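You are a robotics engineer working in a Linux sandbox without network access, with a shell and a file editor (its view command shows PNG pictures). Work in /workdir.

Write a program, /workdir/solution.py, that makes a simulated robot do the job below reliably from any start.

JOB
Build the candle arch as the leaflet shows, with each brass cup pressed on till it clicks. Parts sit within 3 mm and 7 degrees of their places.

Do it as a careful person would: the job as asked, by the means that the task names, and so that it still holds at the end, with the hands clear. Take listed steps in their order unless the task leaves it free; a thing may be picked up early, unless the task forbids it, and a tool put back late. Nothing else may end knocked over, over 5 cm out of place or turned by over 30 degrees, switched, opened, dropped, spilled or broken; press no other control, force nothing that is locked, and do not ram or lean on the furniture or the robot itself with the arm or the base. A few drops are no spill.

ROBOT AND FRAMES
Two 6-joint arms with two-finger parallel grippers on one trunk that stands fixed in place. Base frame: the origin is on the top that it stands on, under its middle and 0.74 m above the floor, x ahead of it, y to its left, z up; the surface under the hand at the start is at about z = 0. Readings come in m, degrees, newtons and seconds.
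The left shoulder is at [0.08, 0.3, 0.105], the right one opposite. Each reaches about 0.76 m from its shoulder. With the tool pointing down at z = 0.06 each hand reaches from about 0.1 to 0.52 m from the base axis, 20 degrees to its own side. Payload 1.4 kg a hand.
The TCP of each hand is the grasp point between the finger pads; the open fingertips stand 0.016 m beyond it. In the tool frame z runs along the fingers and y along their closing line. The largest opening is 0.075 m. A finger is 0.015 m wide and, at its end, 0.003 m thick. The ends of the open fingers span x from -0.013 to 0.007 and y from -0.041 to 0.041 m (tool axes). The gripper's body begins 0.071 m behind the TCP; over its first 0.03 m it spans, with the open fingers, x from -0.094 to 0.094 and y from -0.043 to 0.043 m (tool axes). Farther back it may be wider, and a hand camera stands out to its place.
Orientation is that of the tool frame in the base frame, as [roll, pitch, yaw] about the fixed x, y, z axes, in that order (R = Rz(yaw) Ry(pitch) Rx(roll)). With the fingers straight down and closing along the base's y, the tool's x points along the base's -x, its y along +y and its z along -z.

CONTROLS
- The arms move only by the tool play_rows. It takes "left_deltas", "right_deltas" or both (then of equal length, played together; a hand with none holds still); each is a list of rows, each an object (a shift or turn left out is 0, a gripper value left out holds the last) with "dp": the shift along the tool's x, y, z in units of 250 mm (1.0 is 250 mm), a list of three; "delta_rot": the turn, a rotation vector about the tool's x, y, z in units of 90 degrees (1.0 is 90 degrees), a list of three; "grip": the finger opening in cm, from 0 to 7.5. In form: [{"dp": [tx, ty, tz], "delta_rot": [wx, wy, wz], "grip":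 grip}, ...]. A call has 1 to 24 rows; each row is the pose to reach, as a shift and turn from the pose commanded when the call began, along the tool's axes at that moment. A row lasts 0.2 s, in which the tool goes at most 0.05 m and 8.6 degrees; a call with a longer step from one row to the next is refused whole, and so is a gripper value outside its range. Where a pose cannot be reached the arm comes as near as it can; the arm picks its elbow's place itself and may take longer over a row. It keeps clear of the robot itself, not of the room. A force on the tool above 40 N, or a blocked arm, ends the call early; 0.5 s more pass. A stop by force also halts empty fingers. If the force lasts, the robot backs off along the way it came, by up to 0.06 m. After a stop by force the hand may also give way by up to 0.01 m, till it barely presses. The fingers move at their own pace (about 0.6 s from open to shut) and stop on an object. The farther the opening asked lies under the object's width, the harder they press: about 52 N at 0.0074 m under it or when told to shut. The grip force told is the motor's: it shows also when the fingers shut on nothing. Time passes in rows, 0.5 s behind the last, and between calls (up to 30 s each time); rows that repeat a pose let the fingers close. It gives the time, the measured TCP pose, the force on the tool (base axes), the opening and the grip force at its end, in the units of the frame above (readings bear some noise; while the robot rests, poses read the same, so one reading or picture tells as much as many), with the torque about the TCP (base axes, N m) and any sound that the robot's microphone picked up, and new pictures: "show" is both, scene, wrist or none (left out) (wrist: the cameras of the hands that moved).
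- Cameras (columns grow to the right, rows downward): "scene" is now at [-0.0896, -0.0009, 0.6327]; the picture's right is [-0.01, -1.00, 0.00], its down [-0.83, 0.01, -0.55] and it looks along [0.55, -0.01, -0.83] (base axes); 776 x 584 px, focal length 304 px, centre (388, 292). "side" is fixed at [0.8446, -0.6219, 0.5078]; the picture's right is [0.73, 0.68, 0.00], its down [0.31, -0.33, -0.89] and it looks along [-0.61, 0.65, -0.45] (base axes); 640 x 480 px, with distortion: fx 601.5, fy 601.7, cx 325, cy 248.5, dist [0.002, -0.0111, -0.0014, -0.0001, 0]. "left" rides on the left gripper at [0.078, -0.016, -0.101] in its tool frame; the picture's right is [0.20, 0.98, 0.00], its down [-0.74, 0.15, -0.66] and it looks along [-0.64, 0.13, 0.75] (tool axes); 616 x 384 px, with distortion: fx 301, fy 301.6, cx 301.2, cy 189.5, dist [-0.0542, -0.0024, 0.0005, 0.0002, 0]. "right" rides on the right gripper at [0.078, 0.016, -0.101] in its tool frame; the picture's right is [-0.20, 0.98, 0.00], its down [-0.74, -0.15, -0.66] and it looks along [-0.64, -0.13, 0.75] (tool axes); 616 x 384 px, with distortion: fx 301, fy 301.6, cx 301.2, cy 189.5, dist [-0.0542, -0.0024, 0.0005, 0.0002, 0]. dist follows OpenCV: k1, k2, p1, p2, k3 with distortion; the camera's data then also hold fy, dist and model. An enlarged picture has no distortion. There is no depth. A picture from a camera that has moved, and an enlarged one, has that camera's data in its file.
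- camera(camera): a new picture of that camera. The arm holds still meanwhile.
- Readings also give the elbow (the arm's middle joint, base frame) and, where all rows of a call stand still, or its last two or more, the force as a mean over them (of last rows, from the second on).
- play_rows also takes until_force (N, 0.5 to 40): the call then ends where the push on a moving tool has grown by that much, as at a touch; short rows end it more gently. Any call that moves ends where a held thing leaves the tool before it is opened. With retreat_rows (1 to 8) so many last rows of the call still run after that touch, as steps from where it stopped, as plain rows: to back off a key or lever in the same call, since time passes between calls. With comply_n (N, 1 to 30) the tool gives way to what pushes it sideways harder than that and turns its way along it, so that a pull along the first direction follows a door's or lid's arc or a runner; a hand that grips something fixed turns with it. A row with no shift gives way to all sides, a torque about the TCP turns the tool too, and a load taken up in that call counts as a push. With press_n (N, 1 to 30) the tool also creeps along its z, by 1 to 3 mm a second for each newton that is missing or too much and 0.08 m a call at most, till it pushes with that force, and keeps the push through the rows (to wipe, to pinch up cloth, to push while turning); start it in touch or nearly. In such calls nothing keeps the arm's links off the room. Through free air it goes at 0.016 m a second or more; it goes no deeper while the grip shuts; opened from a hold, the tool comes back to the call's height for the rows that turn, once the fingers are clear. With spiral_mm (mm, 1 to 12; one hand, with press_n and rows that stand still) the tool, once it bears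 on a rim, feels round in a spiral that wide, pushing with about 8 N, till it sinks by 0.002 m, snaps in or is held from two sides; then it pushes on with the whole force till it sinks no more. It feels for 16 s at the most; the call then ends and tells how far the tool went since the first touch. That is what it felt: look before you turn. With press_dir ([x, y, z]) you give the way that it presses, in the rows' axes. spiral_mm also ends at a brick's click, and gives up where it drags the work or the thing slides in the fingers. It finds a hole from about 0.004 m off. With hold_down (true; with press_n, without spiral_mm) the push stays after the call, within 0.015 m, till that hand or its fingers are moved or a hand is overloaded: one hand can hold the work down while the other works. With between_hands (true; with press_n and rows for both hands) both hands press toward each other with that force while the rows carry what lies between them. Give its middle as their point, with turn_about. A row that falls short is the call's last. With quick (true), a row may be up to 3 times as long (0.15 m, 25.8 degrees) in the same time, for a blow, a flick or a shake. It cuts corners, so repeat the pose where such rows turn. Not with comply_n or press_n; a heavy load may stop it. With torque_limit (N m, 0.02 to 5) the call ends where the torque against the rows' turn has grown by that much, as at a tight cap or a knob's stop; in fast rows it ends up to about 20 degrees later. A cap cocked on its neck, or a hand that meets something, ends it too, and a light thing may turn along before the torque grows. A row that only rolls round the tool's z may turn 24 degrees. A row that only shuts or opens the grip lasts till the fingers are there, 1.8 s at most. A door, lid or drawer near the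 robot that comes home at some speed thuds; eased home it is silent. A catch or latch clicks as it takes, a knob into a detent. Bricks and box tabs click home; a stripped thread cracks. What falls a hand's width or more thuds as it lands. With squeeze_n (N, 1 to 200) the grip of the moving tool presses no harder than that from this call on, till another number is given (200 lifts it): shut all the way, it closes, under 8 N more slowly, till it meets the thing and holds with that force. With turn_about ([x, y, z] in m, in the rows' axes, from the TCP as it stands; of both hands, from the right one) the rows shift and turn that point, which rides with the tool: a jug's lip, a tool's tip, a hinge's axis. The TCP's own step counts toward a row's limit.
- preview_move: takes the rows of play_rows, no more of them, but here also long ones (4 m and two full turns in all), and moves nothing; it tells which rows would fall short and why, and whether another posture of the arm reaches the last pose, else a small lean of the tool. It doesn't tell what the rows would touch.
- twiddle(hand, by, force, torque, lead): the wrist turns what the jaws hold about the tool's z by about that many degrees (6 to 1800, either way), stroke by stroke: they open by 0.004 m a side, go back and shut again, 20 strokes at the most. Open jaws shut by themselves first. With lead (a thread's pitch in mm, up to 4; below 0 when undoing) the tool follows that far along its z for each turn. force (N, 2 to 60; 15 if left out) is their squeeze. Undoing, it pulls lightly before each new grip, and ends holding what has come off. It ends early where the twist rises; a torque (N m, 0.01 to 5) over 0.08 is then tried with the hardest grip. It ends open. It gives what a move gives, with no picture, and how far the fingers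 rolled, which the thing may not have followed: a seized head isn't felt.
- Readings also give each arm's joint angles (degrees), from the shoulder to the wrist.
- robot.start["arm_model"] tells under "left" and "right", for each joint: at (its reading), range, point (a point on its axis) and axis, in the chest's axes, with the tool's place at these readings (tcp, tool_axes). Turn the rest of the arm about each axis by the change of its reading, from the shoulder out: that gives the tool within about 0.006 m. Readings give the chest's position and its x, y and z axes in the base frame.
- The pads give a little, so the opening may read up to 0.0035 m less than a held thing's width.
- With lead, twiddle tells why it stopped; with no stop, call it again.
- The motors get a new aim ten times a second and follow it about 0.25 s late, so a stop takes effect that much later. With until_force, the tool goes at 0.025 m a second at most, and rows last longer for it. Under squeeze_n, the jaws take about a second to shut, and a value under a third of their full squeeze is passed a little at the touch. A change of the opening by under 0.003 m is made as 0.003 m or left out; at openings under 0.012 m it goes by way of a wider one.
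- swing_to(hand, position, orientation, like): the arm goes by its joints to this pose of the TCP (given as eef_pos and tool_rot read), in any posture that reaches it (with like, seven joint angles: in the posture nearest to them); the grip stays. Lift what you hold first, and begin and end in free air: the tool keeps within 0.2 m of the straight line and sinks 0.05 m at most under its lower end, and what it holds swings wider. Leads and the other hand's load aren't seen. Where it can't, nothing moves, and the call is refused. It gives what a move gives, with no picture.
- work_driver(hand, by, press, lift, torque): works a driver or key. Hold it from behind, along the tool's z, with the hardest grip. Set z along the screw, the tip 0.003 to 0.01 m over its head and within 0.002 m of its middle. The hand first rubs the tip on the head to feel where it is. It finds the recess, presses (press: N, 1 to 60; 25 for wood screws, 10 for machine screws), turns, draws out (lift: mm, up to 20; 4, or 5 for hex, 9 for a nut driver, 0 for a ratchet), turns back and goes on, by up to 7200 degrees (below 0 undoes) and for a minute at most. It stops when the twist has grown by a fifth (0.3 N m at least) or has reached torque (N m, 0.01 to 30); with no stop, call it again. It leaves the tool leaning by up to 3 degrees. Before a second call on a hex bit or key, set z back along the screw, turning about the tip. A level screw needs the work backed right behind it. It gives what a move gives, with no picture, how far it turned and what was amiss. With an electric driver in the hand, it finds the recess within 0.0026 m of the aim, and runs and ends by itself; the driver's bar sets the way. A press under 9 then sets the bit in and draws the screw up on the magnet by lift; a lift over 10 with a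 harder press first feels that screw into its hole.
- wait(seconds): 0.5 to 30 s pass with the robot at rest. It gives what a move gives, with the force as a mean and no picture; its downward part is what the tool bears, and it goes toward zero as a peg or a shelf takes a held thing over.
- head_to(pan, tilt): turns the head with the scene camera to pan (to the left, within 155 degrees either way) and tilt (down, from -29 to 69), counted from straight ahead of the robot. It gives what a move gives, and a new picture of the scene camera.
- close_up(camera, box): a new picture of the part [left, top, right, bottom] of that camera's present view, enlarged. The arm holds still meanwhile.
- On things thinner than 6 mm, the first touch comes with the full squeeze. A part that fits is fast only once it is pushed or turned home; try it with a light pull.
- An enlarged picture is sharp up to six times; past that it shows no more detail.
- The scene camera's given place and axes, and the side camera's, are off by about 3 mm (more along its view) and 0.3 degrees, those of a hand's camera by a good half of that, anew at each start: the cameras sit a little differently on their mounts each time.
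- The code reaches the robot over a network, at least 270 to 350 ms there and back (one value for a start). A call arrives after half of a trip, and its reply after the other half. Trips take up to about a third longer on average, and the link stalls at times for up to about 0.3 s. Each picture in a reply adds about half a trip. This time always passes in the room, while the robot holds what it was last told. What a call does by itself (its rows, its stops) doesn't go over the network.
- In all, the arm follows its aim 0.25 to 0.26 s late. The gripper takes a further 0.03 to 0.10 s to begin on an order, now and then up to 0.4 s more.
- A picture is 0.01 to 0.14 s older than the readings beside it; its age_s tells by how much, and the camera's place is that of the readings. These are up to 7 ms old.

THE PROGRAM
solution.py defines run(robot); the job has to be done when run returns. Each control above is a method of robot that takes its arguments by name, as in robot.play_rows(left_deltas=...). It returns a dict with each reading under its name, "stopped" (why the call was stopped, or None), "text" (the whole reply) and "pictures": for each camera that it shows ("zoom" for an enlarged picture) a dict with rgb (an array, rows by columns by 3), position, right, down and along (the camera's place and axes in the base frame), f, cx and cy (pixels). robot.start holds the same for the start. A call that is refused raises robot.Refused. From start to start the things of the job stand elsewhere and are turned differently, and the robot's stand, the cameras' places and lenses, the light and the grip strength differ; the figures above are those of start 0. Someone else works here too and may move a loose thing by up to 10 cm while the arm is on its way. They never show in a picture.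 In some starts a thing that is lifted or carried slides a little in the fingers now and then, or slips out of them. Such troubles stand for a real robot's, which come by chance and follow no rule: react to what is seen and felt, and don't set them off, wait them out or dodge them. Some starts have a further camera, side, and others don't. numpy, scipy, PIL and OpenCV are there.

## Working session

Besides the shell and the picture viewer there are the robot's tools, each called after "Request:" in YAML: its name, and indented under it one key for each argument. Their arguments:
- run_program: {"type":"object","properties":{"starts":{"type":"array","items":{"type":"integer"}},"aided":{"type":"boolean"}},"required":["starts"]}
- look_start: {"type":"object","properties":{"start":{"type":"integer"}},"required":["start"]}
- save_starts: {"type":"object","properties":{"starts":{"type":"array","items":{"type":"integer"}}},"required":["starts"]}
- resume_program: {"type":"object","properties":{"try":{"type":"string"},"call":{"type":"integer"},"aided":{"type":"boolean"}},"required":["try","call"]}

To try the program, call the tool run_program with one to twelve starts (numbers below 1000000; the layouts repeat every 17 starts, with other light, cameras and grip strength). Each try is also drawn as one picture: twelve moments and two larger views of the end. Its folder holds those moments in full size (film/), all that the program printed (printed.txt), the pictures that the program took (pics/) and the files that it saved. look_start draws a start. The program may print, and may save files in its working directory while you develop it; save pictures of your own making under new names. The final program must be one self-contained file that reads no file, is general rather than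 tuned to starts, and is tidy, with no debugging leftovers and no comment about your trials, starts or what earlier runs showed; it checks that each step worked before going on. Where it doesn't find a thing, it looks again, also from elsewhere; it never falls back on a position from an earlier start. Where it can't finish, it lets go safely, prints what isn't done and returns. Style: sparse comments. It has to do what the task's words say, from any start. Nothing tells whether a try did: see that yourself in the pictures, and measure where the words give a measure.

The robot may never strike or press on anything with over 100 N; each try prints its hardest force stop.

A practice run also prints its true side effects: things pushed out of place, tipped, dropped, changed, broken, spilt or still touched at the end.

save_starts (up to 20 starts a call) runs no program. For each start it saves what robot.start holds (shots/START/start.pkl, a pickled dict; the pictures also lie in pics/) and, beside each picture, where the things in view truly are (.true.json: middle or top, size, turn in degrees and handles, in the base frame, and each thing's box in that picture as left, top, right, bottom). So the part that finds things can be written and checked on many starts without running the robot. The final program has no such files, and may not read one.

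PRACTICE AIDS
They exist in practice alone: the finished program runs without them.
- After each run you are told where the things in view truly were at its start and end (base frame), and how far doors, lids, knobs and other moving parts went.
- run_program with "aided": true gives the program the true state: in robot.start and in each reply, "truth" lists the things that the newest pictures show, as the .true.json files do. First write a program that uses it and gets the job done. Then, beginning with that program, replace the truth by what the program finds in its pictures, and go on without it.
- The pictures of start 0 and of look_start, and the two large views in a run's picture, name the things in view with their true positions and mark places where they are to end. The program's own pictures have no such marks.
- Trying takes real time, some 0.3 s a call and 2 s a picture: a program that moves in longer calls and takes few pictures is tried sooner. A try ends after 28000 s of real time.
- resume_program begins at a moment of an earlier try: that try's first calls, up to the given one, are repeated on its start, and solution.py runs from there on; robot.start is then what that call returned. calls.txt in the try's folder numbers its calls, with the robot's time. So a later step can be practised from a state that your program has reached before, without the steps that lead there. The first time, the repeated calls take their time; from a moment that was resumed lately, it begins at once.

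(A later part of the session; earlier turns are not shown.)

```bash
cd /workdir; cat dev/src/60_world.py dev/src/70_plan.py
```

```text
# ---------------------------------------------------------------- finding things

def ring(length, width, z):
    points = block(0, 0, length, width, z)
    return points[(abs(points[:, 0]) > length / 2 - 1) | (abs(points[:, 1]) > width / 2 - 1)]


def on_leaflet(points):
    return carry(LEAFLET_LEAN @ shift(z=151) @ turn(Y, -90 * DEG), points)


TRAY_LOOKS = [('slate', 1, block(0, 0, 225, 195, 8)), ('wood', .7, ring(265, 235, 4))]
LOOKS = {FOOT: [('green', 1, block(0, 0, 290, 75, 28)), ('wood', 1, ring(345, 130, 12))],
         WOOD_TRAY: TRAY_LOOKS, CANDLE_TRAY: TRAY_LOOKS,
         LEAFLET: [('white', 1, on_leaflet(block(0, 0, 290, 413, 0))), ('white', 1, on_leaflet(ring(296, 419, 0))),
                   ('white', -1, on_leaflet(ring(320, 443, 0)))],
         BASKET: [('white', 1, ring(258, 160, 72)), ('yellow', 1, block(0, 0, 130, 70, 75)), ('white', -.5, ring(290, 192, 72)),
                  ('wood', -1, ring(258, 160, 72)), ('wood', .5, ring(290, 192, 72)), ('wood', -.5, ring(240, 145, 8))]}
ENDS = {SHORT: 9, MEDIUM: 9, TALL: 9, CANDLE: -3}
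NOWHERE = shift(-5000)
SPOTS = np.column_stack(grid(np.arange(-40, 660, 7.), np.arange(-760, 761, 7.), (10, 22, 40, 60)))
GOLD = 'brass', 'wall', 'bore', 'yellow'
ALIKE = {'brass': GOLD, 'yellow': GOLD, 'red': ('red',), 'white': ('white', 'beech') + GOLD}


def locate(view, template, apart):
    """The best place on the table for a template of (colour, weight, points), away from the given things."""
    back = inverse(view.pose)

    def score(where):
        pose = shift(where[:, 0], where[:, 1]) @ turn(Z, where[:, 2])
        to_camera, total = back @ pose, 0
        for colour, weight, points in template:
            uv = view.pixels(carry(to_camera, points))
            total = total + weight * np.where(view.shows(uv), view.looks(colour, uv), .5).mean(1)
        for thing in apart:
            inside = abs(carry(inverse(thing.pose) @ pose, template[0][2])[..., :2]) < thing.shape.solids[0][1][:2]
            total = total - 3 * inside.all(-1).mean(1)
        return total
    seeds = np.column_stack(grid(np.arange(140, 660, 20), np.arange(-840, 841, 20), np.arange(-90, 90, 12) * DEG))
    (x, y, yaw), value = climb(score, seeds, (9, 9, 5 * DEG))
    return shift(x, y) @ turn(Z, yaw), value


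def evidence(view, colour, known):
    """Per pixel: 1 in part-sized patches of the colour that no known thing explains, -2 for another colour in plain sight."""
    def widened(mask, size, how=cv2.MORPH_DILATE):
        return cv2.morphologyEx(mask.astype(np.uint8), how, np.ones((int(size * view.f / view.pose[2, 3] / 2) * 2 + 1,) * 2)) > 0
    drawing = Drawing(view, known)
    explained = drawing.mask(lambda thing, shown: shown in ALIKE[colour] + ('robot', 'other'))
    unsure = drawing.mask(lambda thing, shown: not thing.shape.flat) | (view.maps['white'] > .4)
    image = 3 * ramp(view.maps[colour].astype(np.float32), .1, .7) - 2
    image[unsure] = np.maximum(image[unsure], 0)
    image[widened(explained, 3)] = 0
    patches = (image > 0) & ~widened(widened(image > 0, 60, cv2.MORPH_OPEN), 60)
    image[(image > 0) & ~widened(patches, 4, cv2.MORPH_OPEN)] = 0
    u, v = np.meshgrid(*map(np.arange, view.size), sparse=True)
    x, y = (u - view.centre[0]) / view.f, (v - view.centre[1]) / view.f
    steep = -(x * view.pose[2, 0] + y * view.pose[2, 1] + view.pose[2, 2]) / np.sqrt(1 + x * x + y * y)
    return np.pad(image * ramp(steep, .35, .55), 1)


def weigh(images, points):
    """The evidence of all views for each point."""
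    total = 0
    for view, image in images.items():
        u, v = np.moveaxis(np.clip(view.project(points) + 1.5, 0, view.size + 1).astype(int), -1, 0)
        total = total + image[v, u]
    return total


class World:
    """What is known of the things on the table."""

    def __init__(self, arms):
        self.robot = [Thing(POLE, shift(40) @ turn(Y, -11.7 * DEG))] + [Thing(PLINTH, arm.home) for arm in arms]
        self.fixtures = {shape: Thing(shape, NOWHERE) for shape in LOOKS}
        self.parts = [Thing(shape, shift(x, y, TRAY_TOP), parent=self.fixtures[tray], sunk=tray.height - TRAY_TOP)
                      for tray in STOCK for shape, (x, y) in STOCK[tray]]

    @property
    def things(self):
        return list(self.fixtures.values()) + self.parts

    def obstacles(self, without=None):
        return [thing for thing in self.things + self.robot if thing is not without]

    def forget(self, part):
        self.parts = [other for other in self.parts if other is not part]

    def missing(self):
        return [shape for shape, count in KIT.items() if sum(part.shape is shape for part in self.parts) < count]

    def surplus(self, part):
        return not part.parent and sum(other.shape is part.shape for other in self.parts) > KIT[part.shape]

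    def wanted(self, colour):
        """The shapes to look for in a colour. Columns are alike, so any length is tried while one is missing."""
        if colour == 'red':
            return COLUMNS if sum(part.shape in COLUMNS for part in self.parts) < len(HOLES) else ()
        return [shape for shape in self.missing() if shape.colour == colour]

    def lost(self):
        return [thing for thing in self.fixtures.values() if thing.shape.flat and thing.base is NOWHERE]

    def floor(self, points):
        """The height of the table, tray or foot under each point."""
        height = np.zeros(points.shape[:-1])
        for thing in self.fixtures.values():
            if thing.shape.flat:
                middle, half, _ = thing.shape.solids[0]
                over = (abs(carry(inverse(thing.pose), points)[..., :2]) < half[:2]).all(-1)
                height[over] = middle[2] + half[2]
        return height

    def resting(self, shape, where):
        """Poses of a part with its middle at (x, y) and turned by (heading, tilt, spin), let down on what is below."""
        x, y, yaw, tilt, spin = where.T
        pose = shift(x, y) @ turn(Z, yaw) @ turn(X, tilt) @ turn(Z, spin) @ shift(z=-shape.height / 2)
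        points = carry(pose, shape.points[::1 + len(shape.points) // 130])
        return raised(pose, (self.floor(points) - points[..., 2]).max(-1))

    def sink(self, part):
        """Notes how deep a part stands in a hole."""
        rims = [carry(thing.pose, points).mean(0) - point(part.pose) for thing in self.things
                for colour, points in thing.shape.pieces if colour in ('hole', 'bore')]
        part.sunk = max([0] + [rim[2] for rim in rims if norm(rim[:2]) < 4 and rim[2] < 20 and lean(part.pose) < .2])

    def find_fixtures(self, scene, tiles):
        """Finds the foot, trays, leaflet and basket. What stands in them goes with them."""
        found = []
        for shape, thing in self.fixtures.items():
            if shape.flat:
                places = [locate(scene, LOOKS[shape], found)[0]]
                if shape is WOOD_TRAY:
                    places.append(locate(scene, LOOKS[shape], found + [Thing(shape, places[0])])[0])
                poses = [thing.pose] + [place @ turn(Z, angle) for place in places for angle in (0, np.pi)]
                tried = [self.try_fixture(thing, pose, tiles) for pose in poses]
                print('fixture', shape.name, np.round([t[1] for t in tried], 2))  #dbg
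                pose, score = max(tried, key=lambda entry: entry[1])
            else:
                pose, score = locate(scene, LOOKS[shape], found)
                print('fixture', shape.name, round(score, 2))  #dbg
                pose = pose @ LEAFLET_LEAN if shape is LEAFLET else pose
            thing.put(pose if score > .7 else NOWHERE, wobble(4, 0, 0, 1))
            found.append(thing)

    def try_fixture(self, thing, pose, views):
        thing.put(pose, wobble(6, 0, 0, 2))
        stock = [part for part in self.parts if part.parent is thing]
        fit = Fit(views, [thing] + stock, [thing.error], self.things).refine(6, 3, 1.5)
        marks = fit.share(thing, colour='hole') + fit.share(thing, colour='beech') + sum(map(fit.share, stock)) / 4
        return thing.pose, marks + fit.share(thing)

    def find_parts(self, views, seats):
        """Adds the missing parts that the views show, loose or in the open seats. Gives the places that want a closer look."""
        doubtful, spots = [], np.vstack([SPOTS] + [point(seat.pose, z=seat.depth + 8) for seat in seats])
        for colour in ALIKE:
            promise, refusals = np.where(np.arange(len(spots)) < len(SPOTS), 1, 2), 0
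            while refusals < 6 and (shapes := self.wanted(colour)):
                images = {view: evidence(view, colour, self.things) for view in views}
                weights = weigh(images, spots) * promise
                if weights.max() < .7:
                    break
                best = spots[weights.argmax()]
                blob = spots[(weights > .4 * weights.max()) & (norm(spots - best) < 50)]
                images = {view: images[view] for view in closest(views, best)}
                guesses = [guess for shape in shapes for guess in self.guesses(images, shape, blob)]
                guesses += [(max(guess[0] for guess in guesses), seat.shape, raised(seat.pose, height), True) for seat in seats
                            for height in (0, 6) if seat.shape in shapes and norm((point(seat.pose) - best)[:2]) < 40]
                share, part = self.best_guess(images, guesses)
                filled = weigh(images, carry(part.pose, part.shape.skin[part.shape.skin[:, 2] > part.sunk])).mean() / len(images)
                print('   filled', round(filled, 2), len(images), best)  #dbg
                if share > .45 and filled > .15:
                    self.parts.append(part)
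                else:
                    promise, refusals = promise * (norm((spots - best)[:, :2]) > 40), refusals + 1
                if filled > -.5 and (share < .55 or lean(part.pose) > .15):
                    doubtful.append(part.middle)
        return doubtful

    def guesses(self, images, shape, blob):
        """Poses in which a shape best fills a blob of colour: one for each way to rest, and some leaning."""
        area = np.ptp(shape.skin, axis=0)[[0, 2]].prod() / 1000
        for low, high in [(rest, rest) for rest in shape.rests] + [(.2, .8), (.6, 1.9)]:
            def poses(where):
                x, y, yaw, tilt, spin, lift = where.T
                where = np.c_[x, y, yaw, np.clip(tilt, low, high), np.round(spin / np.pi * 2) * np.pi / 2]
                return raised(self.resting(shape, where), np.clip(lift, -6, 8) * (high > low))
            seeds = RANDOM.uniform((-15, -15, 0, low, 0, -4), (15, 15, 2 * np.pi, high, 1, 5), (700, 6))
            seeds[:, :2] += blob[RANDOM.choice(len(blob), 700), :2]
            where, value = climb(lambda where: weigh(images, carry(poses(where), shape.skin)).mean(1) * area,
                                 seeds, (5, 5, .4, .25, .2, 3), 7, 150, .7)
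            yield value, shape, poses(where[None])[0], low == high

    def best_guess(self, images, guesses):
        """Fits the better guesses to the edges, both ways round, and jogs them while none fits well."""
        tried, best = [], max(guess[0] for guess in guesses)

        def attempt(shape, pose, stable):
            part = Thing(shape, pose, wobble(3, .7, 1, 6) if stable else wobble(4, 3, 10, 10))
            self.sink(part)
            fit = Fit(list(images), [part], [part.error], self.things).refine(5, 3, 2, 1.2, 1)
            share = fit.share() * .75 + fit.share(colour='beech' if shape.colour == 'red' else None) * .25
            points = carry(part.pose, shape.points)
            buried = max(0, (self.floor(points) - points[:, 2]).max() - part.sunk - 1.5)
            tried.append(((fit.hits() - .3).sum() * (1 if stable else .85) / (1 + (buried / 3) ** 2), share, part))
            tried.sort(key=lambda entry: -entry[0])
            print('    fit', shape.name, part.middle.round(1), round(lean(part.pose) / DEG), round(heading(part.pose, Z) / DEG), round(fit.share(), 2), round(share, 2), round(buried, 1))  #dbg
        for value, shape, pose, stable in guesses:
            if value >= best - .3 * abs(best):
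                attempt(shape, pose, stable)
                if lean(pose) > .3 and shape in ENDS:
                    attempt(shape, pose @ shift(z=shape.height + ENDS[shape]) @ turn(X, np.pi), stable)
        for _ in range(24):
            if not .25 < tried[0][1] < .58:
                break
            part = tried[RANDOM.integers(min(4, len(tried)))][2]
            middle = shift(z=part.shape.height / 2)
            jog = RANDOM.normal(size=6) * np.repeat([2, 8 / part.shape.size], 3)
            attempt(part.shape, nudged(part.pose @ middle, jog) @ inverse(middle), False)
        print('   BEST', tried[0][2].shape.name, tried[0][2].middle.round(1), round(lean(tried[0][2].pose) / DEG), [(round(t[1], 2), round(t[0], 1), round(lean(t[2].pose) / DEG)) for t in tried[:4]], len(tried))  #dbg
        return tried[0][1:]


def closest(views, at, count=6):
    """The views that show a place largest and from well above."""
    showing = [view for view in views if view.shows(view.project([at]), 10)[0]]
    return sorted(showing, key=lambda view: norm(point(view.pose) - at) ** 2 / (view.pose[2, 3] - at[2]) / view.f)[:count]


def calibrate(arm, views, marks, others):
    """Finds how the arm's readings are off, from its views of known things."""
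    seen = []
    for view in views:
        posture = view.parent
        posture.zero = Unknown(*np.array([1, 1, 1, 3, 2, 4]) * DEG)
        fit = Fit([view], marks, [posture.zero], others).search(14, 7, 3)
        if fit.refine(5, 3, 2, 1.2).share() > .45:
            spread = fit.doubt(view) + np.diag([1, 1, 1, 2e-5, 2e-5, 2e-5])
            seen.append((view, view.pose, np.linalg.inv(np.linalg.cholesky(spread))))
        posture.zero = arm.zero
    fit, misses = Fit([], [], [arm.zero, arm.stand.error, arm.mount]), np.zeros(len(seen))
    for _ in range(8 if seen else 0):
        weights = [white / (1 + miss / 4) for (_, _, white), miss in zip(seen, misses)]
        slope = np.vstack([weight @ fit.basis(view) for (view, _, _), weight in zip(seen, weights)])
        miss = np.hstack([weight @ offset(view.pose, pose) for (view, pose, _), weight in zip(seen, weights)])
        fit.step(np.linalg.solve(slope.T @ slope + np.eye(len(fit.free)), slope.T @ miss - fit.value()))
        misses = [norm(white @ offset(view.pose, pose)) for view, pose, white in seen]
    print('calibrate', arm.hand, len(views), np.round(misses, 1), (arm.zero.value / DEG).round(1), arm.stand.error.value[:3].round(1))  #dbg
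    return [view for (view, _, _), miss in zip(seen, misses) if miss < 7]
# ---------------------------------------------------------------- planning

LIFT, SPARE, RELAY = 42, 12, 12


class Grasps:
    """The ways to hold a shape: poses of the tool in the part's frame, each for any of the shape's spins."""

    def __init__(self, world, arms, shape):
        choice, tilt, depth = grid(range(len(shape.grips)), np.arange(-172.5, 181, 7.5) * DEG, (10, 13))
        height, width, spin = np.array(shape.grips, float)[choice].T
        pinch = shift(z=height) @ turn(Z, spin * DEG)
        tool = pinch @ turn(Y, -tilt) @ DOWN @ shift(1, 0, -depth)
        part = [Thing(shape, np.eye(4))]
        balls = carry_balls(tool, arms[0].hand_balls(width + SPARE))
        fits = (clearance(balls, part) > 1.5) & (clearance(balls[:, 2 * len(FINGER_BALLS):], part) > 8)
        self.world, self.arms, self.shape = world, arms, shape
        self.pinch, self.tool, self.width = pinch[fits], tool[fits], width[fits]
        self.cost = (.7 * choice + 5 * (spin > 0) + .5 * (depth > 10) + (np.sin(tilt) / .6) ** 2)[fits]
        self.back = np.maximum(35, shape.height - height + 24)[fits]

    def only(self, tool, width, back):
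        self.tool, self.width, self.back, self.cost = tool[None], np.array([width]), np.array([back]), np.zeros(1)

    def table(self, pose, part=None):
        """For each arm and grasp of a part at this pose: the cost, and the tool's pose at the best spin."""
        tools = pose @ self.shape.spins @ self.tool[:, None]
        costs = np.array([self.costs(arm, tools, self.world.obstacles(part)) for arm in self.arms])
        return costs.min(2) + self.cost / 2, tools[np.arange(len(tools)), costs.argmin(2)]

    def costs(self, arm, tools, things):
        costs = np.full(tools.shape[:2], np.inf)
        g, s = np.nonzero(tools[..., 2, 2] < -.3)
        keep = arm.margin(arm.angles(tools[g, s])) > 1.5
        g, s = g[keep], s[keep]
        tool, back = tools[g, s], self.back[g]
        q = arm.angles(np.array([tool, tool @ shift(z=-back / 2), tool @ shift(z=-back), raised(tool, LIFT / 2), raised(tool, LIFT)]))
        margin = arm.margin(q).min(0)
        keep = margin > 1
        if keep.any():
            g, s, q, margin, tool = g[keep], s[keep], q[:, keep], margin[keep], tool[keep]
            room = np.minimum(arm.room(q[:3], arm.hand_balls(self.width[g] + SPARE / 2), things).min(0),
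                              arm.room(q[3:], arm.hand_balls(self.width[g]), things).min(0))
            cost = 6 / margin + .6 * (q[0, :, 4] ** 2 + q[0, :, 5] ** 2 / 2) + (tool[:, 2, 1] / .3) ** 2
            cost += (np.maximum(0, abs(q[..., 2]).max(0) / DEG - 42) / 9) ** 2 + (np.maximum(0, 11 - room) / 2) ** 2
            for failed in arm.failures:
                cost += 5 * np.exp(-(offset(tool, failed) ** 2 / np.repeat([20, 20 * DEG], 3) ** 2).sum(1))
            costs[g, s] = np.where(room > -2, cost, np.inf)
        return costs


class Planner:
    """Finds how to bring a part to a pose, if need be by putting it down and gripping anew. With no pose, any free spot will do."""

    def __init__(self, grasps, goal):
        self.grasps, self.world = grasps, grasps.world
        self.seat, self.stops, self.rests = None if goal is None else grasps.table(goal), [], list(grasps.shape.rests)
        if goal is None:
            self.widen()

    def free_spots(self):
        spots = np.column_stack(grid(np.arange(150, 480, 20.), np.arange(-440, 441, 20.), [20], [0]))
        room = clearance(spots[:, None], self.world.obstacles(), 75) - abs(spots[:, 1]) / 25
        chosen = []
        for k in np.argsort(-room):
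            if room[k] > 25 and len(chosen) < 10 and all(norm(spots[k] - spot) > 70 for spot in chosen):
                chosen.append(spots[k])
        return chosen

    def widen(self):
        """Adds the places where the part could be put down in one more way."""
        shape, tilt = self.grasps.shape, self.rests.pop(0)
        yaws = np.arange(8 if tilt else 4 if len(shape.spins) == 2 else 1) * 45 * DEG
        for x, y, _, _ in self.free_spots():
            self.stops += map(self.grasps.table, self.world.resting(shape, np.array([(x, y, yaw, tilt, 0) for yaw in yaws])))

    def onward(self):
        """For each arm and grasp: what is left to pay, and the stop to go to next, or -1 for the goal."""
        stops = np.reshape([costs for costs, _ in self.stops], (-1, 2, len(self.grasps.cost)))
        if self.seat is None:
            return stops.min(0), stops.argmin(0)
        left = direct = self.seat[0]
        for _ in range(3):
            options = np.concatenate([[direct], stops + (stops + left).min((1, 2), keepdims=True) + RELAY])
            left = options.min(0)
        return left, options.argmin(0) - 1

    def best(self, first):
        """Given the cost of starting with each (part, arm, grasp): the best of them, and where it takes the part."""
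        while True:
            left, stop = self.onward()
            total = first + left
            if not self.rests or total.min() < (4 if self.stops else 1.5) * RELAY:
                break
            self.widen()
        if not np.isfinite(total.min()):
            raise Trouble(f'there is no way to bring a {self.grasps.shape.name} to its place')
        part, a, g = np.unravel_index(total.argmin(), total.shape)
        print('plan', self.grasps.shape.name, self.grasps.arms[a].hand, g, 'cost', total.min().round(1), 'relay' if stop[a, g] >= 0 else 'direct')  #dbg
        _, tools = self.stops[stop[a, g]] if stop[a, g] >= 0 else self.seat
        return part, a, g, stop[a, g] < 0, tools[a, g] @ inverse(self.grasps.tool[g])


def hoisted(q, angle):
    """The arm drawn up about its shoulder."""
    q = q - (0, angle, 0, 0, 0, 0)
    q[3] = max(q[3], min(q[3] + angle, 80 * DEG))
    return q


def overhead(q):
    return np.array([q[0], -10 * DEG, 0, 75 * DEG, 0, 0])


def legs(*corners):
    return np.vstack([np.linspace(a, b, count) for a, b, count in zip(corners, corners[1:], (10, 36, 10))])


def travel(arm, goal, things, anyway=False):
    """Takes the arm to the joint angles over all things, slowly where it is near them. Tells whether there was a free way."""
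    arm.rebase()
    balls = arm.hand_balls(arm.gap)
    if arm.load:
        balls = np.vstack([balls, carry_balls(arm.in_hand, arm.load.shape.balls)])
    ups, downs = ([hoisted(q, angle * DEG) for angle in (0, 6, 13, 22, 35)] + [overhead(q)] for q in (arm.goal, goal))
    paths = np.array([legs(arm.goal, up, down, goal) for up in ups for down in downs])
    room, tools = arm.room(paths, balls, things), arm.frames(paths)[-1]
    at, low = tools[..., :3, 3], carry(tools, balls[:, :3])[..., 2].min(-1)
    away = [at - at[:, :1], at - at[:, -1:]]
    wanted = np.minimum(30, np.minimum(room[:, :1] + norm(away[0]) / 5, room[:, -1:] + norm(away[1]) / 5))
    height = np.minimum(125, np.minimum(low[:, :1] + norm(away[0][..., :2]), low[:, -1:] + norm(away[1][..., :2])))
    cost = (wanted - room).max(1) + (height - low).max(1) / 8 + abs(np.diff(paths, axis=1)).sum((1, 2))
    cost += 100 * (arm.margin(paths).min(1) < min(0, arm.margin(arm.goal), arm.margin(goal)) - .1)
    k = cost.argmin()
    if room[k].min() < 8: print('    travel', arm.hand, k, room[k, [0, -1]].round(), room[k].min().round(), cost[k].round(1))  #dbg
    if room[k].min() < min(3, room[k, 0], room[k, -1]) - 3 and not anyway:
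        return False
    arm.play(arm.paced(paths[k], np.clip(1.1 * room[k, 1:], 12, 40)))
    return True
```

```bash
cd /workdir; sed -n 1,270p dev/src/80_job.py
```

```text
# ---------------------------------------------------------------- the job

NUDGES = (0, 0), (0, 0), (2.5, 0), (-2.5, 0), (0, 2), (0, -2)


class Seat:
    """Where a part belongs: `depth` mm deep in the foot, or in the part of the seat below."""

    def __init__(self, shape, place, depth, below):
        self.shape, self.place, self.depth, self.below = shape, place, depth, below
        self.part, self.clicked, self.presses = None, False, 0

    @property
    def owner(self):
        return self.below.part if isinstance(self.below, Seat) else self.below

    @property
    def pose(self):
        return self.owner.pose @ self.place

    @property
    def wants_press(self):
        return self.shape is CUP and not self.clicked and self.presses < 4

    def take(self, part):
        """Takes a part for its own, if that stands in it."""
        local = inverse(self.pose) @ part.pose
        askew = len(self.shape.spins) == 2 and abs(local[1, 0]) > .15
        if part.shape is self.shape and norm(point(local)[:2]) < 3 and abs(local[2, 3]) < 2.8 and lean(local) < 6 * DEG and not askew:
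            part.put(self.place, wobble(.3, .3, 1.2, 0), self.owner)
            part.sunk, self.part = self.depth * (self.shape is not CUP), part


def seats_on(foot):
    """The seats in the leaflet's order."""
    plates = [Seat(shape, shift(x, y, FOOT_TOP - 14), 14, foot) for shape, (x, y) in zip((STAR, HEART, HEART), SLOTS)]
    columns = [Seat(shape, shift(x, y, FOOT_TOP - 16), 16, foot) for shape, (x, y) in zip((SHORT, SHORT, MEDIUM, MEDIUM, TALL), HOLES)]
    cups = [Seat(CUP, shift(z=seat.shape.height - 7), 7, seat) for seat in columns]
    return plates + columns + cups + [Seat(CANDLE, shift(z=SAUCER_TOP), 16.5, seat) for seat in cups]


def viewpoints(arm, target, wishes, things):
    """Joint angles for looking at the target from above all parts, near each wish of (bearing, tilt, roll)."""
    bearing, tilt, roll, distance = grid(range(-100, 101, 10), range(-20, 46, 8), range(-40, 41, 10), range(200, 420, 25))
    x, y, _ = target - point(arm.home)
    sight = point(arm.eye) + distance[:, None] * (arm.eye[:3, :3] @ unit(np.array([0, -.3, 1])))
    tool = shift(*target) @ turn(Z, np.arctan2(y, x) + bearing * DEG) @ turn(Y, -tilt * DEG) @ turn(X, roll * DEG)
    tool = tool @ DOWN @ shift(*-sight.T)
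    q, balls = arm.angles(tool), arm.hand_balls(OPEN)
    free = np.flatnonzero((arm.margin(q) > 4) & (carry(tool, balls[:, :3])[..., 2].min(1) > 145))
    free = free[arm.room(q[free], balls, things) > 35] if len(free) else free
    costs = [(bearing - b) ** 2 / 400 + ((tilt - t) ** 2 + (roll - r) ** 2) / 144 + (distance - 230) ** 2 / 1600 for b, t, r in wishes]
    return [q[k] for k in dict.fromkeys(free[cost[free].argmin()] for cost in costs if len(free))]


class Job:
    def __init__(self, robot):
        self.robot = robot
        self.arms = [Arm(robot, 'left', 1), Arm(robot, 'right', -1)]
        self.world = World(self.arms)
        self.foot = self.world.fixtures[FOOT]
        self.seats = seats_on(self.foot)
        self.head, self.scene = wobble(3.5, 5, .35, .35), None
        self.calibrated, self.attempt = False, None

    def loose(self):
        seated = [seat.part for seat in self.seats]
        return [part for part in self.world.parts if part not in seated]

    def go(self, arm, q):
        for other in self.arms:
            if other is not arm:
                self.park(other)
        return travel(arm, q, self.world.obstacles())

    def approach(self, arm, tool, near):
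        """Takes the arm near a pose for its tool. If the step fails, that pose will be shunned."""
        self.attempt, q = (arm, tool), arm.angles(near)
        if arm.margin(q) < -1 or not self.go(arm, q):
            raise Trouble(f'the {arm.hand} arm finds no free way')

    def park(self, arm):
        """Takes an arm out of the way, but with a load not off the table."""
        q = overhead([80 * DEG * arm.side]) if arm.load else arm.parked
        if not self.scene:
            arm.play(arm.paced(legs(arm.goal, overhead(arm.goal), q, q)))
        elif abs(arm.read - q).max() > 12 * DEG:
            travel(arm, q, self.world.obstacles(), anyway=True)

    # ------------------------------------------------------------ looking

    def head_view(self, picture):
        cover = self.world.robot + [limb for arm in self.arms for limb in arm.body]
        return View(picture, np.eye(4), Unknown(0, 0, 3, .08 * DEG, .08 * DEG, 0), Body(camera_pose(picture), self.head), cover)

    def zoom(self, at, half):
        """The head camera's view around a place, enlarged."""
        half = half * self.scene.size / self.scene.size[0]
        middle = np.clip(self.scene.project([at])[0], half, self.scene.size - half)
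        box = np.r_[middle - half, middle + half].astype(int).tolist()
        return self.head_view(self.robot.close_up(camera='scene', box=box)['pictures']['zoom'])

    def scan(self):
        """Finds the fixtures with the head camera, if need be from other angles. Gives enlarged views of the table."""
        for arm in self.arms:
            self.park(arm)
        tiles = []
        for pan, tilt in (0, 57), (25, 52), (-25, 52), (0, 62):
            self.scene = self.head_view(self.robot.head_to(pan=pan, tilt=tilt)['pictures']['scene'])
            tiles += [self.zoom((270, y, 20), .38 * self.scene.f) for y in (400, 0, -400)]
            self.world.find_fixtures(self.scene, tiles)
            if not pan and not self.world.lost():
                return tiles
        if self.foot in self.world.lost():
            raise Trouble('the foot cannot be found')
        return tiles

    def hand_views(self, arm, target, wishes):
        arm.opening = OPEN
        return [arm.look() for q in viewpoints(arm, target, wishes, self.world.obstacles()) if self.go(arm, q)]

    def views_of(self, at, wishes):
        return self.hand_views(self.arms[int(at[1] < 0)], at, wishes)

    def survey(self):
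        """Finds all things and how each arm's readings are off."""
        world, views = self.world, self.scan()
        marks = [thing for thing in world.fixtures.values() if thing.shape.flat and thing not in world.lost()]
        unknowns, fingers = [self.head] + [thing.error for thing in marks], []
        Fit(views, marks + world.parts, unknowns, world.things).refine(2, 1)
        for arm in self.arms:
            tray = min(marks[1:] or marks, key=lambda thing: norm(thing.middle - point(arm.home)))
            side = arm.side
            seen = self.hand_views(arm, tray.middle, [(70 * side, 5, 0), (0, 0, 0), (-70 * side, 5, 0)])
            seen += self.hand_views(arm, self.foot.middle, [(-70 * side, 5, -20), (0, 30, 0), (20, 0, 25), (75 * side, 5, 0)])
            seen = calibrate(arm, seen, marks + world.parts, world.things)
            if len(seen) < 3:
                raise Trouble(f'the {arm.hand} camera does not show what is expected')
            views += seen
            unknowns += [unknown for view in seen for unknown in view.unknowns]
            fingers += [finger for view in seen for finger in view.cover[:2]]
        fit = Fit(views, marks + world.parts + fingers, unknowns, world.things).refine(3, 2, 1.2, .8)
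        print('stock', np.round([fit.share(part) for part in world.parts], 2))  #dbg
        world.parts = [part for part in world.parts if not fit.denies(part) and part.parent in marks]
        self.calibrated = True
        self.search(views, sure=True)

    def review(self):
        """Checks that all things are where they are thought to be, and finds those that are not."""
        world, views = self.world, self.scan()

        def denied(part):
            fit = Fit(closest(views, part.middle), [part], [part.error], world.things).refine(2.5, 1.5)
            print('review', part.shape.name, part.middle.round(), [(round(fit.share(part, view), 2), len(fit.hits(part, view))) for view in fit.views])  #dbg
            return fit.denies(part)
        for part in list(world.parts):
            if not part.parent:
                part.expect(wobble(1.5, 0, 0, 2))
            if part.parent in world.lost():
                world.forget(part)
            elif denied(part):
                views += self.placed(self.views_of(part.middle, [(0, 0, 0)]))
                if denied(part):
                    world.forget(part)
        for seat in self.seats:
            if seat.part not in world.parts or seat.owner is None:
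                world.forget(seat.part)
                seat.part = None
        self.search(views, sure=False)

    def placed(self, views):
        """Corrects the poses of hand views by the fixtures in them."""
        marks = [thing for thing in self.world.fixtures.values() if thing.shape.flat]
        for view in views:
            Fit([view], marks, [view.parent.error], self.world.things).refine(4, 2, 1)
        return views

    def search(self, views, sure):
        """Finds the missing parts, looking closer at doubtful ones, and all over the table if need be."""
        world, sweep = self.world, [np.array([x, y, 15.]) for y in (-480, -240, 0, 240, 480) for x in (150, 420)]
        known, looked, views = list(world.parts), [], views + [self.scene]
        for _ in range(5):
            doubtful = self.find(views)
            doubtful += [part.middle for part in self.loose() if part not in known and not sure or world.surplus(part)]
            targets = [at for k, at in enumerate(doubtful) if all(norm(at - other) > 30 for other in looked + doubtful[:k])]
            wishes = [(-45, 0, 0), (45, 0, 0)]
            if not targets and world.missing():
                targets, sweep, wishes = sweep, [], [(0, 0, 0)]
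            print('search: missing', [shape.name for shape in world.missing()], 'looks at', np.round(targets).tolist())  #dbg
            if not targets:
                return
            for at in sorted(targets, key=lambda at: at[1]):
                views += self.placed(self.views_of(at, wishes))
            looked += targets if len(wishes) > 1 else []
            for part in self.loose():
                if world.surplus(part) or part not in known and any(norm(part.middle - at) < 30 for at in targets):
                    world.forget(part)
        self.find(views)

    def find(self, views):
        """Adds the missing parts that the views show, to their seats if they stand in them. Gives the doubtful places."""
        def empty():
            return [seat for seat in self.seats if seat.owner and not seat.part]
        seats = empty()
        doubtful = self.world.find_parts(views, seats)
        for seat in seats:
            for part in self.loose():
                seat.take(part)
        return doubtful if empty() == seats else self.find(views)

    def align(self, arm, at, part=None, errors=()):
        """Fits a part and what stands around a place to a view from the hand and one from the head.

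        The part is sought with the first of the errors; with the second only if that fits clearly better.
        """
        world, views = self.world, [arm.look(), self.zoom(at, 72)]
        things = [thing for thing in world.things if thing is not part and thing.shape.colour != 'other'
                  and norm(thing.middle - at) < 100 + thing.shape.size]
        for thing in things:
            if not thing.parent:
                thing.expect(wobble(1.5, 0, 0, .4))
        unknowns = [arm.posture.error, views[1].error] + [unknown for thing in things for unknown in thing.unknowns]
        Fit(views, things, unknowns, world.things + [part] * bool(part)).refine(4, 2.5)
        if part:
            body, (near, far) = arm.hold if part is arm.load else part, errors
            body.expect(near)
            fit = Fit(views, [part], [near], world.things).refine(4, 2.5, 1.5, 1)
            close, in_both = fit.share(), all(len(fit.hits(view=view)) > 15 for view in views)
            body.error = far
            wide = Fit(views, [part], [far], world.things).search(5, 2.5).refine(3, 2, 1.5, 1).share()
            print('  near', round(close, 2), (near.value / (1, 1, 1, DEG, DEG, DEG)).round(1), 'far', round(wide, 2), (far.value / (1, 1, 1, DEG, DEG, DEG)).round(1))  #dbg
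            if wide < close + (.05 if in_both else .2):
                body.error = near
            things, unknowns = things + [part], unknowns + [body.error]
        fit = Fit(views, things, unknowns, world.things).refine(1.5, 1, .7)
        if hasattr(self.robot, 'snap'): self.robot.snap(self, arm, fit, part)  #dbg
        return fit

    def check_hold(self, arm, at):
        """Sees how the held part sits in the fingers, also after it has slid."""
        spin = .8 * DEG * (len(arm.load.shape.spins) == 2)
        return self.align(arm, at, arm.load, (Unknown(2, .6, 2.5, .8 * DEG, 3 * DEG, spin), Unknown(3.5, .6, 7, .8 * DEG, 10 * DEG, spin)))

    # ------------------------------------------------------------ handling

    def seize(self, arm, part, tool, width, back):
        """Shuts the fingers on a part. Gives the tool's pose for that, as the last look has it."""
        name, grasp, arm.width, arm.back = part.shape.name, inverse(part.pose) @ tool, width, back
        spares = np.linspace(SPARE / 2, SPARE, 4)
        q = arm.angles(tool @ shift(z=[[0], [-back / 2]]))
        room = arm.room(np.repeat(q, 4, 1), arm.hand_balls(width + spares), self.world.obstacles(part)).min(0)
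        arm.opening = width + spares[(np.minimum(room, spares / 2) + spares / 100).argmax()]
        self.approach(arm, tool, tool @ shift(z=-back))
        before = part.middle  #dbg
        if part in self.loose():
            spin = len(part.shape.spins) == 2 or lean(part.pose) > .15
            fit = self.align(arm, part.middle, part, (wobble(1.5, .5, 1, 3 * spin), wobble(6, 1, 3, 12 * spin)))
        else:
            fit = self.align(arm, part.middle)
        print('seize', name, part.middle.round(1), 'moved', (part.middle - before).round(1), 'share', [round(fit.share(part, view), 2) for view in fit.views], 'q', (arm.read / DEG).round(), 'open', arm.opening - width)  #dbg
        if fit.denies(part):
            self.world.forget(part)
            raise Trouble(f'the {name} is not where it was')
        tool = part.pose @ grasp
        arm.settle(tool @ shift(z=-back), 1.5)
        if arm.glide(tool @ shift(z=-6), 5, until_force=16) and norm(offset(arm.tool, tool)[:3]) > 11:
            raise Trouble(f'the fingers met something on the way to the {name}')
        arm.settle(tool, 1.2)
        reached = arm.tool
        arm.grip(0)
```

```bash
cd /workdir; sed -n 270,520p dev/src/80_job.py; cat dev/wrapper.py; cat dev/exp_cycle.py
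```

```text
        arm.grip(0)
        print('  gap', round(arm.gap, 1), 'miss', point(inverse(reached) @ tool).round(1), 'force', arm.force)  #dbg
        if abs(arm.gap + 1.6 - width) > 2.5:
            self.world.forget(part)
            raise Trouble(f'the fingers missed the {name}')
        return point(inverse(reached) @ tool)

    def pick(self, arm, part, grasps, g, tool):
        x, _, z = self.seize(arm, part, tool, grasps.width[g], grasps.back[g])
        self.world.forget(part)
        pinch = Body(shift(x, 0, z) @ inverse(grasps.tool[g]) @ grasps.pinch[g], parent=arm.posture)
        arm.hold = Body(np.eye(4), parent=pinch)
        arm.load = Thing(part.shape, inverse(grasps.pinch[g]), parent=arm.hold)
        arm.rise(LIFT)

    def let_go(self, arm):
        """Opens the fingers and draws them back."""
        arm.load = None
        arm.grip(arm.width + 4)
        arm.grip(arm.width + SPARE)
        arm.rebase()
        away = arm.tool @ shift(z=-arm.back)
        if arm.margin(arm.angles(away)) > -1:
            arm.glide(away)
        else:
            arm.rise(LIFT)

    def leave(self, arm, pose, sunk=0):
        """Lets go of the held part, and sees how it has come to rest near that pose."""
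        part = Thing(arm.load.shape, pose, sunk=sunk)
        self.world.parts.append(part)
        self.let_go(arm)
        spin = len(part.shape.spins) == 2 or lean(pose) > .15
        fit = self.align(arm, part.middle, part, (wobble(1, 1.5, 2, 2 * spin), wobble(3, 4, 6, 8 * spin)))
        print('  left', [round(fit.share(part, view), 2) for view in fit.views], round(fit.share(part, colour='beech'), 2), (part.error.value / (1, 1, 1, DEG, DEG, DEG)).round(1), 'foot', self.foot.error.value[:2].round(1))  #dbg
        if fit.denies(part):
            self.world.forget(part)
            raise Trouble(f'the {part.shape.name} did not stay where it was put')
        if part.shape in COLUMNS and sunk:
            def support(shape):
                column = Thing(shape, part.pose, sunk=sunk)
                others = [thing for thing in self.world.things if thing is not part]
                return (Fit(fit.views, [column], [], others).refine(1).hits() - .3).sum() + 8 * (shape is part.shape)
            print('  lengths', [round(support(shape)) for shape in COLUMNS])  #dbg
            part.shape = max(COLUMNS, key=support)
        return part

    def insert(self, arm, seat, spin):
        name = seat.shape.name

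        def over(height, ahead=0, aside=0):
            sight = turn(Z, heading(inverse(seat.pose) @ arm.tool @ arm.eye, Z))
            return seat.pose @ shift(*point(sight, ahead, aside, height)) @ spin @ inverse(arm.in_hand)

        def height():
            return point(inverse(seat.pose) @ arm.tool @ arm.in_hand)[2]

        def aim():
            fit = self.check_hold(arm, point(seat.pose, z=seat.depth + 20))
            print('aim', name, 'share', [[round(fit.share(t, view), 2) for view in fit.views] for t in (arm.load, seat.owner, self.foot)], 'hold', (arm.hold.error.value / (1, 1, 1, DEG, DEG, DEG)).round(1), 'foot', self.foot.error.value[:2].round(1), 'at', point(inverse(seat.pose) @ arm.tool @ arm.in_hand).round(1), 'q', (arm.read / DEG).round())  #dbg
            for thing in (seat.owner, arm.load):
                if fit.denies(thing):
                    raise Trouble(f'the {thing.shape.name} is not where it was')
            q = arm.angles(np.array([over(0), over(seat.depth)]))
            if arm.margin(q).min() < -.5 or arm.room(q, arm.hand_balls(arm.width), self.world.obstacles()).min() < -3:
                raise Trouble(f'the {name} sits badly in the fingers')

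        def lower(goal, force, pace=1.5):
            stopped = arm.glide(raised(arm.frames(arm.goal)[-1], goal - height()), pace, until_force=force)
            print('  lowered', goal, force, stopped, point(inverse(seat.pose) @ arm.tool @ arm.in_hand).round(1), arm.force)  #dbg
            return stopped

        def goes_in():
            arm.rebase()
            if seat.shape is CUP:
                for _ in range(3):
                    if height() < 3.5 or lower(2.5, 3, 1):
                        break
                if height() > 4:
                    return False
                lower(-1.5, 4, 1)
                return True
            for force in (5, 9):
                if height() > seat.depth - 4:
                    lower(seat.depth - 7, force)
            for force in (7, 10):
                if seat.depth - 4 > height() > 1.5:
                    lower(-4, force, 2.5)
            return height() < 6
        self.approach(arm, over(0), over(LIFT))
        aim()
        for nudge in NUDGES:
            arm.settle(over(seat.depth + 9), 1.2)
            aim()
            arm.settle(over(seat.depth + 3, *nudge), .7)
            print('  above', point(inverse(seat.pose) @ arm.tool @ arm.in_hand).round(1), arm.force)  #dbg
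            if goes_in():
                break
            arm.rise(seat.depth + 9 - height())
        else:
            raise Trouble(f'the {name} does not go in')
        if hasattr(self.robot, 'cycle'): self.robot.cycle(self, arm, seat, over, height, goes_in, aim)  #dbg
        seat.clicked, seat.presses, arm.clicked = False, 0, False
        part = self.leave(arm, seat.pose @ spin, seat.depth * (seat.shape is not CUP))
        seat.take(part)
        if not seat.part:
            self.world.forget(part)
            raise Trouble(f'the {name} does not sit right')
        seat.clicked = arm.clicked

    def fasten(self, seat):
        """Grips a cup on its peg, with the fingertips just over its saucer, and presses until it clicks."""
        grasps = Grasps(self.world, self.arms, CUP)
        costs, tools = grasps.table(seat.part.pose, seat.part)
        costs[:, grasps.pinch[:, 2, 3] < SAUCER_TOP] = np.inf
        a, g = np.unravel_index(costs.argmin(), costs.shape)
        if not np.isfinite(costs[a, g]):
            raise Trouble('a cup is out of reach')
        arm, tips = self.arms[a], carry(grasps.tool[g], FINGER_ENDS)[:, 2].min()
        arm.clicked = False
        try:
            self.seize(arm, seat.part, raised(tools[a, g], SAUCER_TOP + 3.2 - tips), grasps.width[g], grasps.back[g])
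            start = arm.tool
            for force in range(12, 61, 6):
                if arm.clicked or abs(arm.force[2]) > 33 + 4 * seat.presses or norm(offset(start, arm.tool)[:2]) > 6:
                    break
                arm.press(force, point(seat.pose))
                print('  press', force, offset(start, arm.tool)[:3].round(1), arm.force)  #dbg
            arm.press(0, point(seat.pose))
            self.let_go(arm)
        finally:
            seat.clicked, seat.presses = arm.clicked, seat.presses + 1
        if seat.wants_press:
            raise Trouble('a cup did not click')

    def put_down(self, arm, pose):
        tool = pose @ inverse(arm.in_hand)
        height = next((height for height in (100, 70) if arm.margin(arm.angles(raised(tool, height))) > 1), LIFT)
        self.approach(arm, tool, raised(tool, height))
        seen = not self.check_hold(arm, point(raised(pose, height), z=20)).denies(arm.load)
        tool = pose @ inverse(arm.in_hand)
        if arm.margin(arm.angles(tool)) < -1:
            raise Trouble(f'the {arm.load.shape.name} sits badly in the fingers')
        if not arm.glide(raised(tool, 10 if seen else LIFT), 5, until_force=14):
            arm.glide(raised(tool, -6), 1.5, until_force=4)
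        print('put down', (offset(pose, arm.tool @ arm.in_hand) / (1, 1, 1, DEG, DEG, DEG)).round(1), point(pose).round(), round(lean(pose) / DEG), arm.force)  #dbg
        return self.leave(arm, pose)

    def move(self, parts, seat=None):
        """Brings the handiest of the parts into the seat, or else to a free spot."""
        grasps = Grasps(self.world, self.arms, parts[0].shape)
        goal = seat and seat.pose
        planner = Planner(grasps, goal)
        for _ in range(4):
            costs, tools = zip(*(grasps.table(part.pose, part) for part in parts))
            k, a, g, direct, pose = planner.best(np.array(costs))
            self.pick(self.arms[a], parts[k], grasps, g, tools[k][a, g])
            if direct:
                return self.insert(self.arms[a], seat, inverse(goal) @ pose)
            parts = [self.put_down(self.arms[a], pose)]
            if not seat:
                return
        raise Trouble(f'the {seat.shape.name} cannot be gripped as its seat needs')

    def free_hands(self):
        """Lifts the hands clear, and puts down what they still hold."""
        reading = self.robot.wait(seconds=1.5)
        for arm in self.arms:
            arm.reading = reading
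            arm.rebase()
            if arm.load and arm.gap < arm.width - 6:
                arm.load = None
            if not arm.load and not arm.opening:
                arm.grip(arm.gap + SPARE)
            if self.scene and arm.tool[2, 3] < 220 and abs(arm.read[0]) < 120 * DEG:
                arm.rise(LIFT)
        for a, arm in enumerate(self.arms):
            if arm.load:
                self.scan()
                grasps = Grasps(self.world, self.arms, arm.load.shape)
                grasps.only(inverse(arm.in_hand), arm.width, arm.back)
                first = np.where(np.arange(2) == a, 0, np.inf)[None, :, None]
                self.put_down(arm, Planner(grasps, None).best(first)[-1])

    def assemble(self):
        for seat in self.seats:
            if not seat.part:
                for part in self.loose():
                    if (abs(point(inverse(self.foot.pose), *part.middle)[:2]) < FOOT.solids[0][1][:2]).all():
                        self.move([part], seat if part.shape is seat.shape and not seat.part else None)
            if not seat.part:
                parts = [part for part in self.loose() if part.shape is seat.shape]
                if not parts:
                    raise Trouble(f'a {seat.shape.name} cannot be found')
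                self.move(parts, seat)
            if seat.wants_press:
                self.fasten(seat)

    def left_to_do(self):
        return [f'{"pressing" if seat.part else "placing"} a {seat.shape.name}' for seat in self.seats
                if not seat.part or seat.shape is CUP and not seat.clicked]

    def build(self):
        """Works on, with a fresh look after each trouble, until the arch is seen complete or nothing gets any further."""
        least, setbacks = len(self.seats), 0
        while setbacks < 8:
            try:
                self.free_hands()
                self.review() if self.calibrated else self.survey()
                if all(seat.part and not seat.wants_press for seat in self.seats):
                    return
                self.assemble()
            except Trouble as trouble:
                print(f'Trying again, since {trouble}.')
                if self.attempt:
                    self.attempt[0].failures.append(self.attempt[1])
            left, self.attempt = len(self.left_to_do()), None
            least, setbacks = min(least, left), 0 if left < least else setbacks + 1

    def finish(self):
        """Leaves both hands empty and out of the way."""
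        with suppress(Trouble):
            self.free_hands()
        for arm in self.arms:
            if arm.load:
                with suppress(Trouble):
                    arm.rebase()
                    arm.glide(raised(arm.tool, -carry(arm.tool @ arm.in_hand, arm.load.shape.points)[:, 2].min()), 5, until_force=6)
            with suppress(Trouble):
                if arm.load:
                    self.let_go(arm)
                self.park(arm)


def run(robot):
    job = Job(robot)
    job.build()
    job.finish()
    print('Not done: ' + ', '.join(job.left_to_do()) if job.left_to_do() else 'The candle arch is built.')
import sys,traceback
sys.path.insert(0,'/workdir/dev')
import arch,rec2
def run(robot):
    dev=rec2.start(robot)
    try: arch.run(dev)
    except Exception:
        t=traceback.format_exc();open('crash.txt','w').write(t);print('CRASH',dev.n,*[l for l in t.splitlines() if '^^' not in l][-3:],sep='\n')
import sys,traceback
sys.path.insert(0,'/workdir/dev')
import arch,rec2,numpy as np
from arch import *
R=np.random.default_rng()
def cycle(s,job,arm,seat,over,height,goes_in,aim):
    if seat.shape is not CUP: return
    for k in range(14):
        load=arm.load;home=over(.7);arm.load=None
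        arm.grip(arm.width+4);arm.grip(arm.width+8);arm.settle(home,1.5);arm.grip(0);arm.load=load
        arm.rise(17)
        if k%3==2: arm.settle(over(16),1.2);aim()
        off=R.normal(size=2)*1.2
        for j in range(6):
            arm.settle(over(10,*off),.7)
            arch.print('CYC',k,j,off.round(1),point(inverse(seat.pose)@arm.tool@arm.in_hand).round(1))
            if goes_in(): break
            arch.print('BLOCKED');arm.rise(16-height());arm.settle(over(16),1.2);aim();off=np.array(NUDGES[j])
        else: raise Trouble('cycle failed')
def run(robot):
    rec2.Dev.cycle=cycle
    dev=rec2.start(robot)
    job=Job(dev)
    job.seats=job.seats[3:13]
    try:
        job.survey();job.assemble();job.finish()
    except Exception:
        t=traceback.format_exc();open('crash.txt','w').write(t);print('CRASH',dev.n,*[l for l in t.splitlines() if '^^' not in l][-2:],sep='\n')
```

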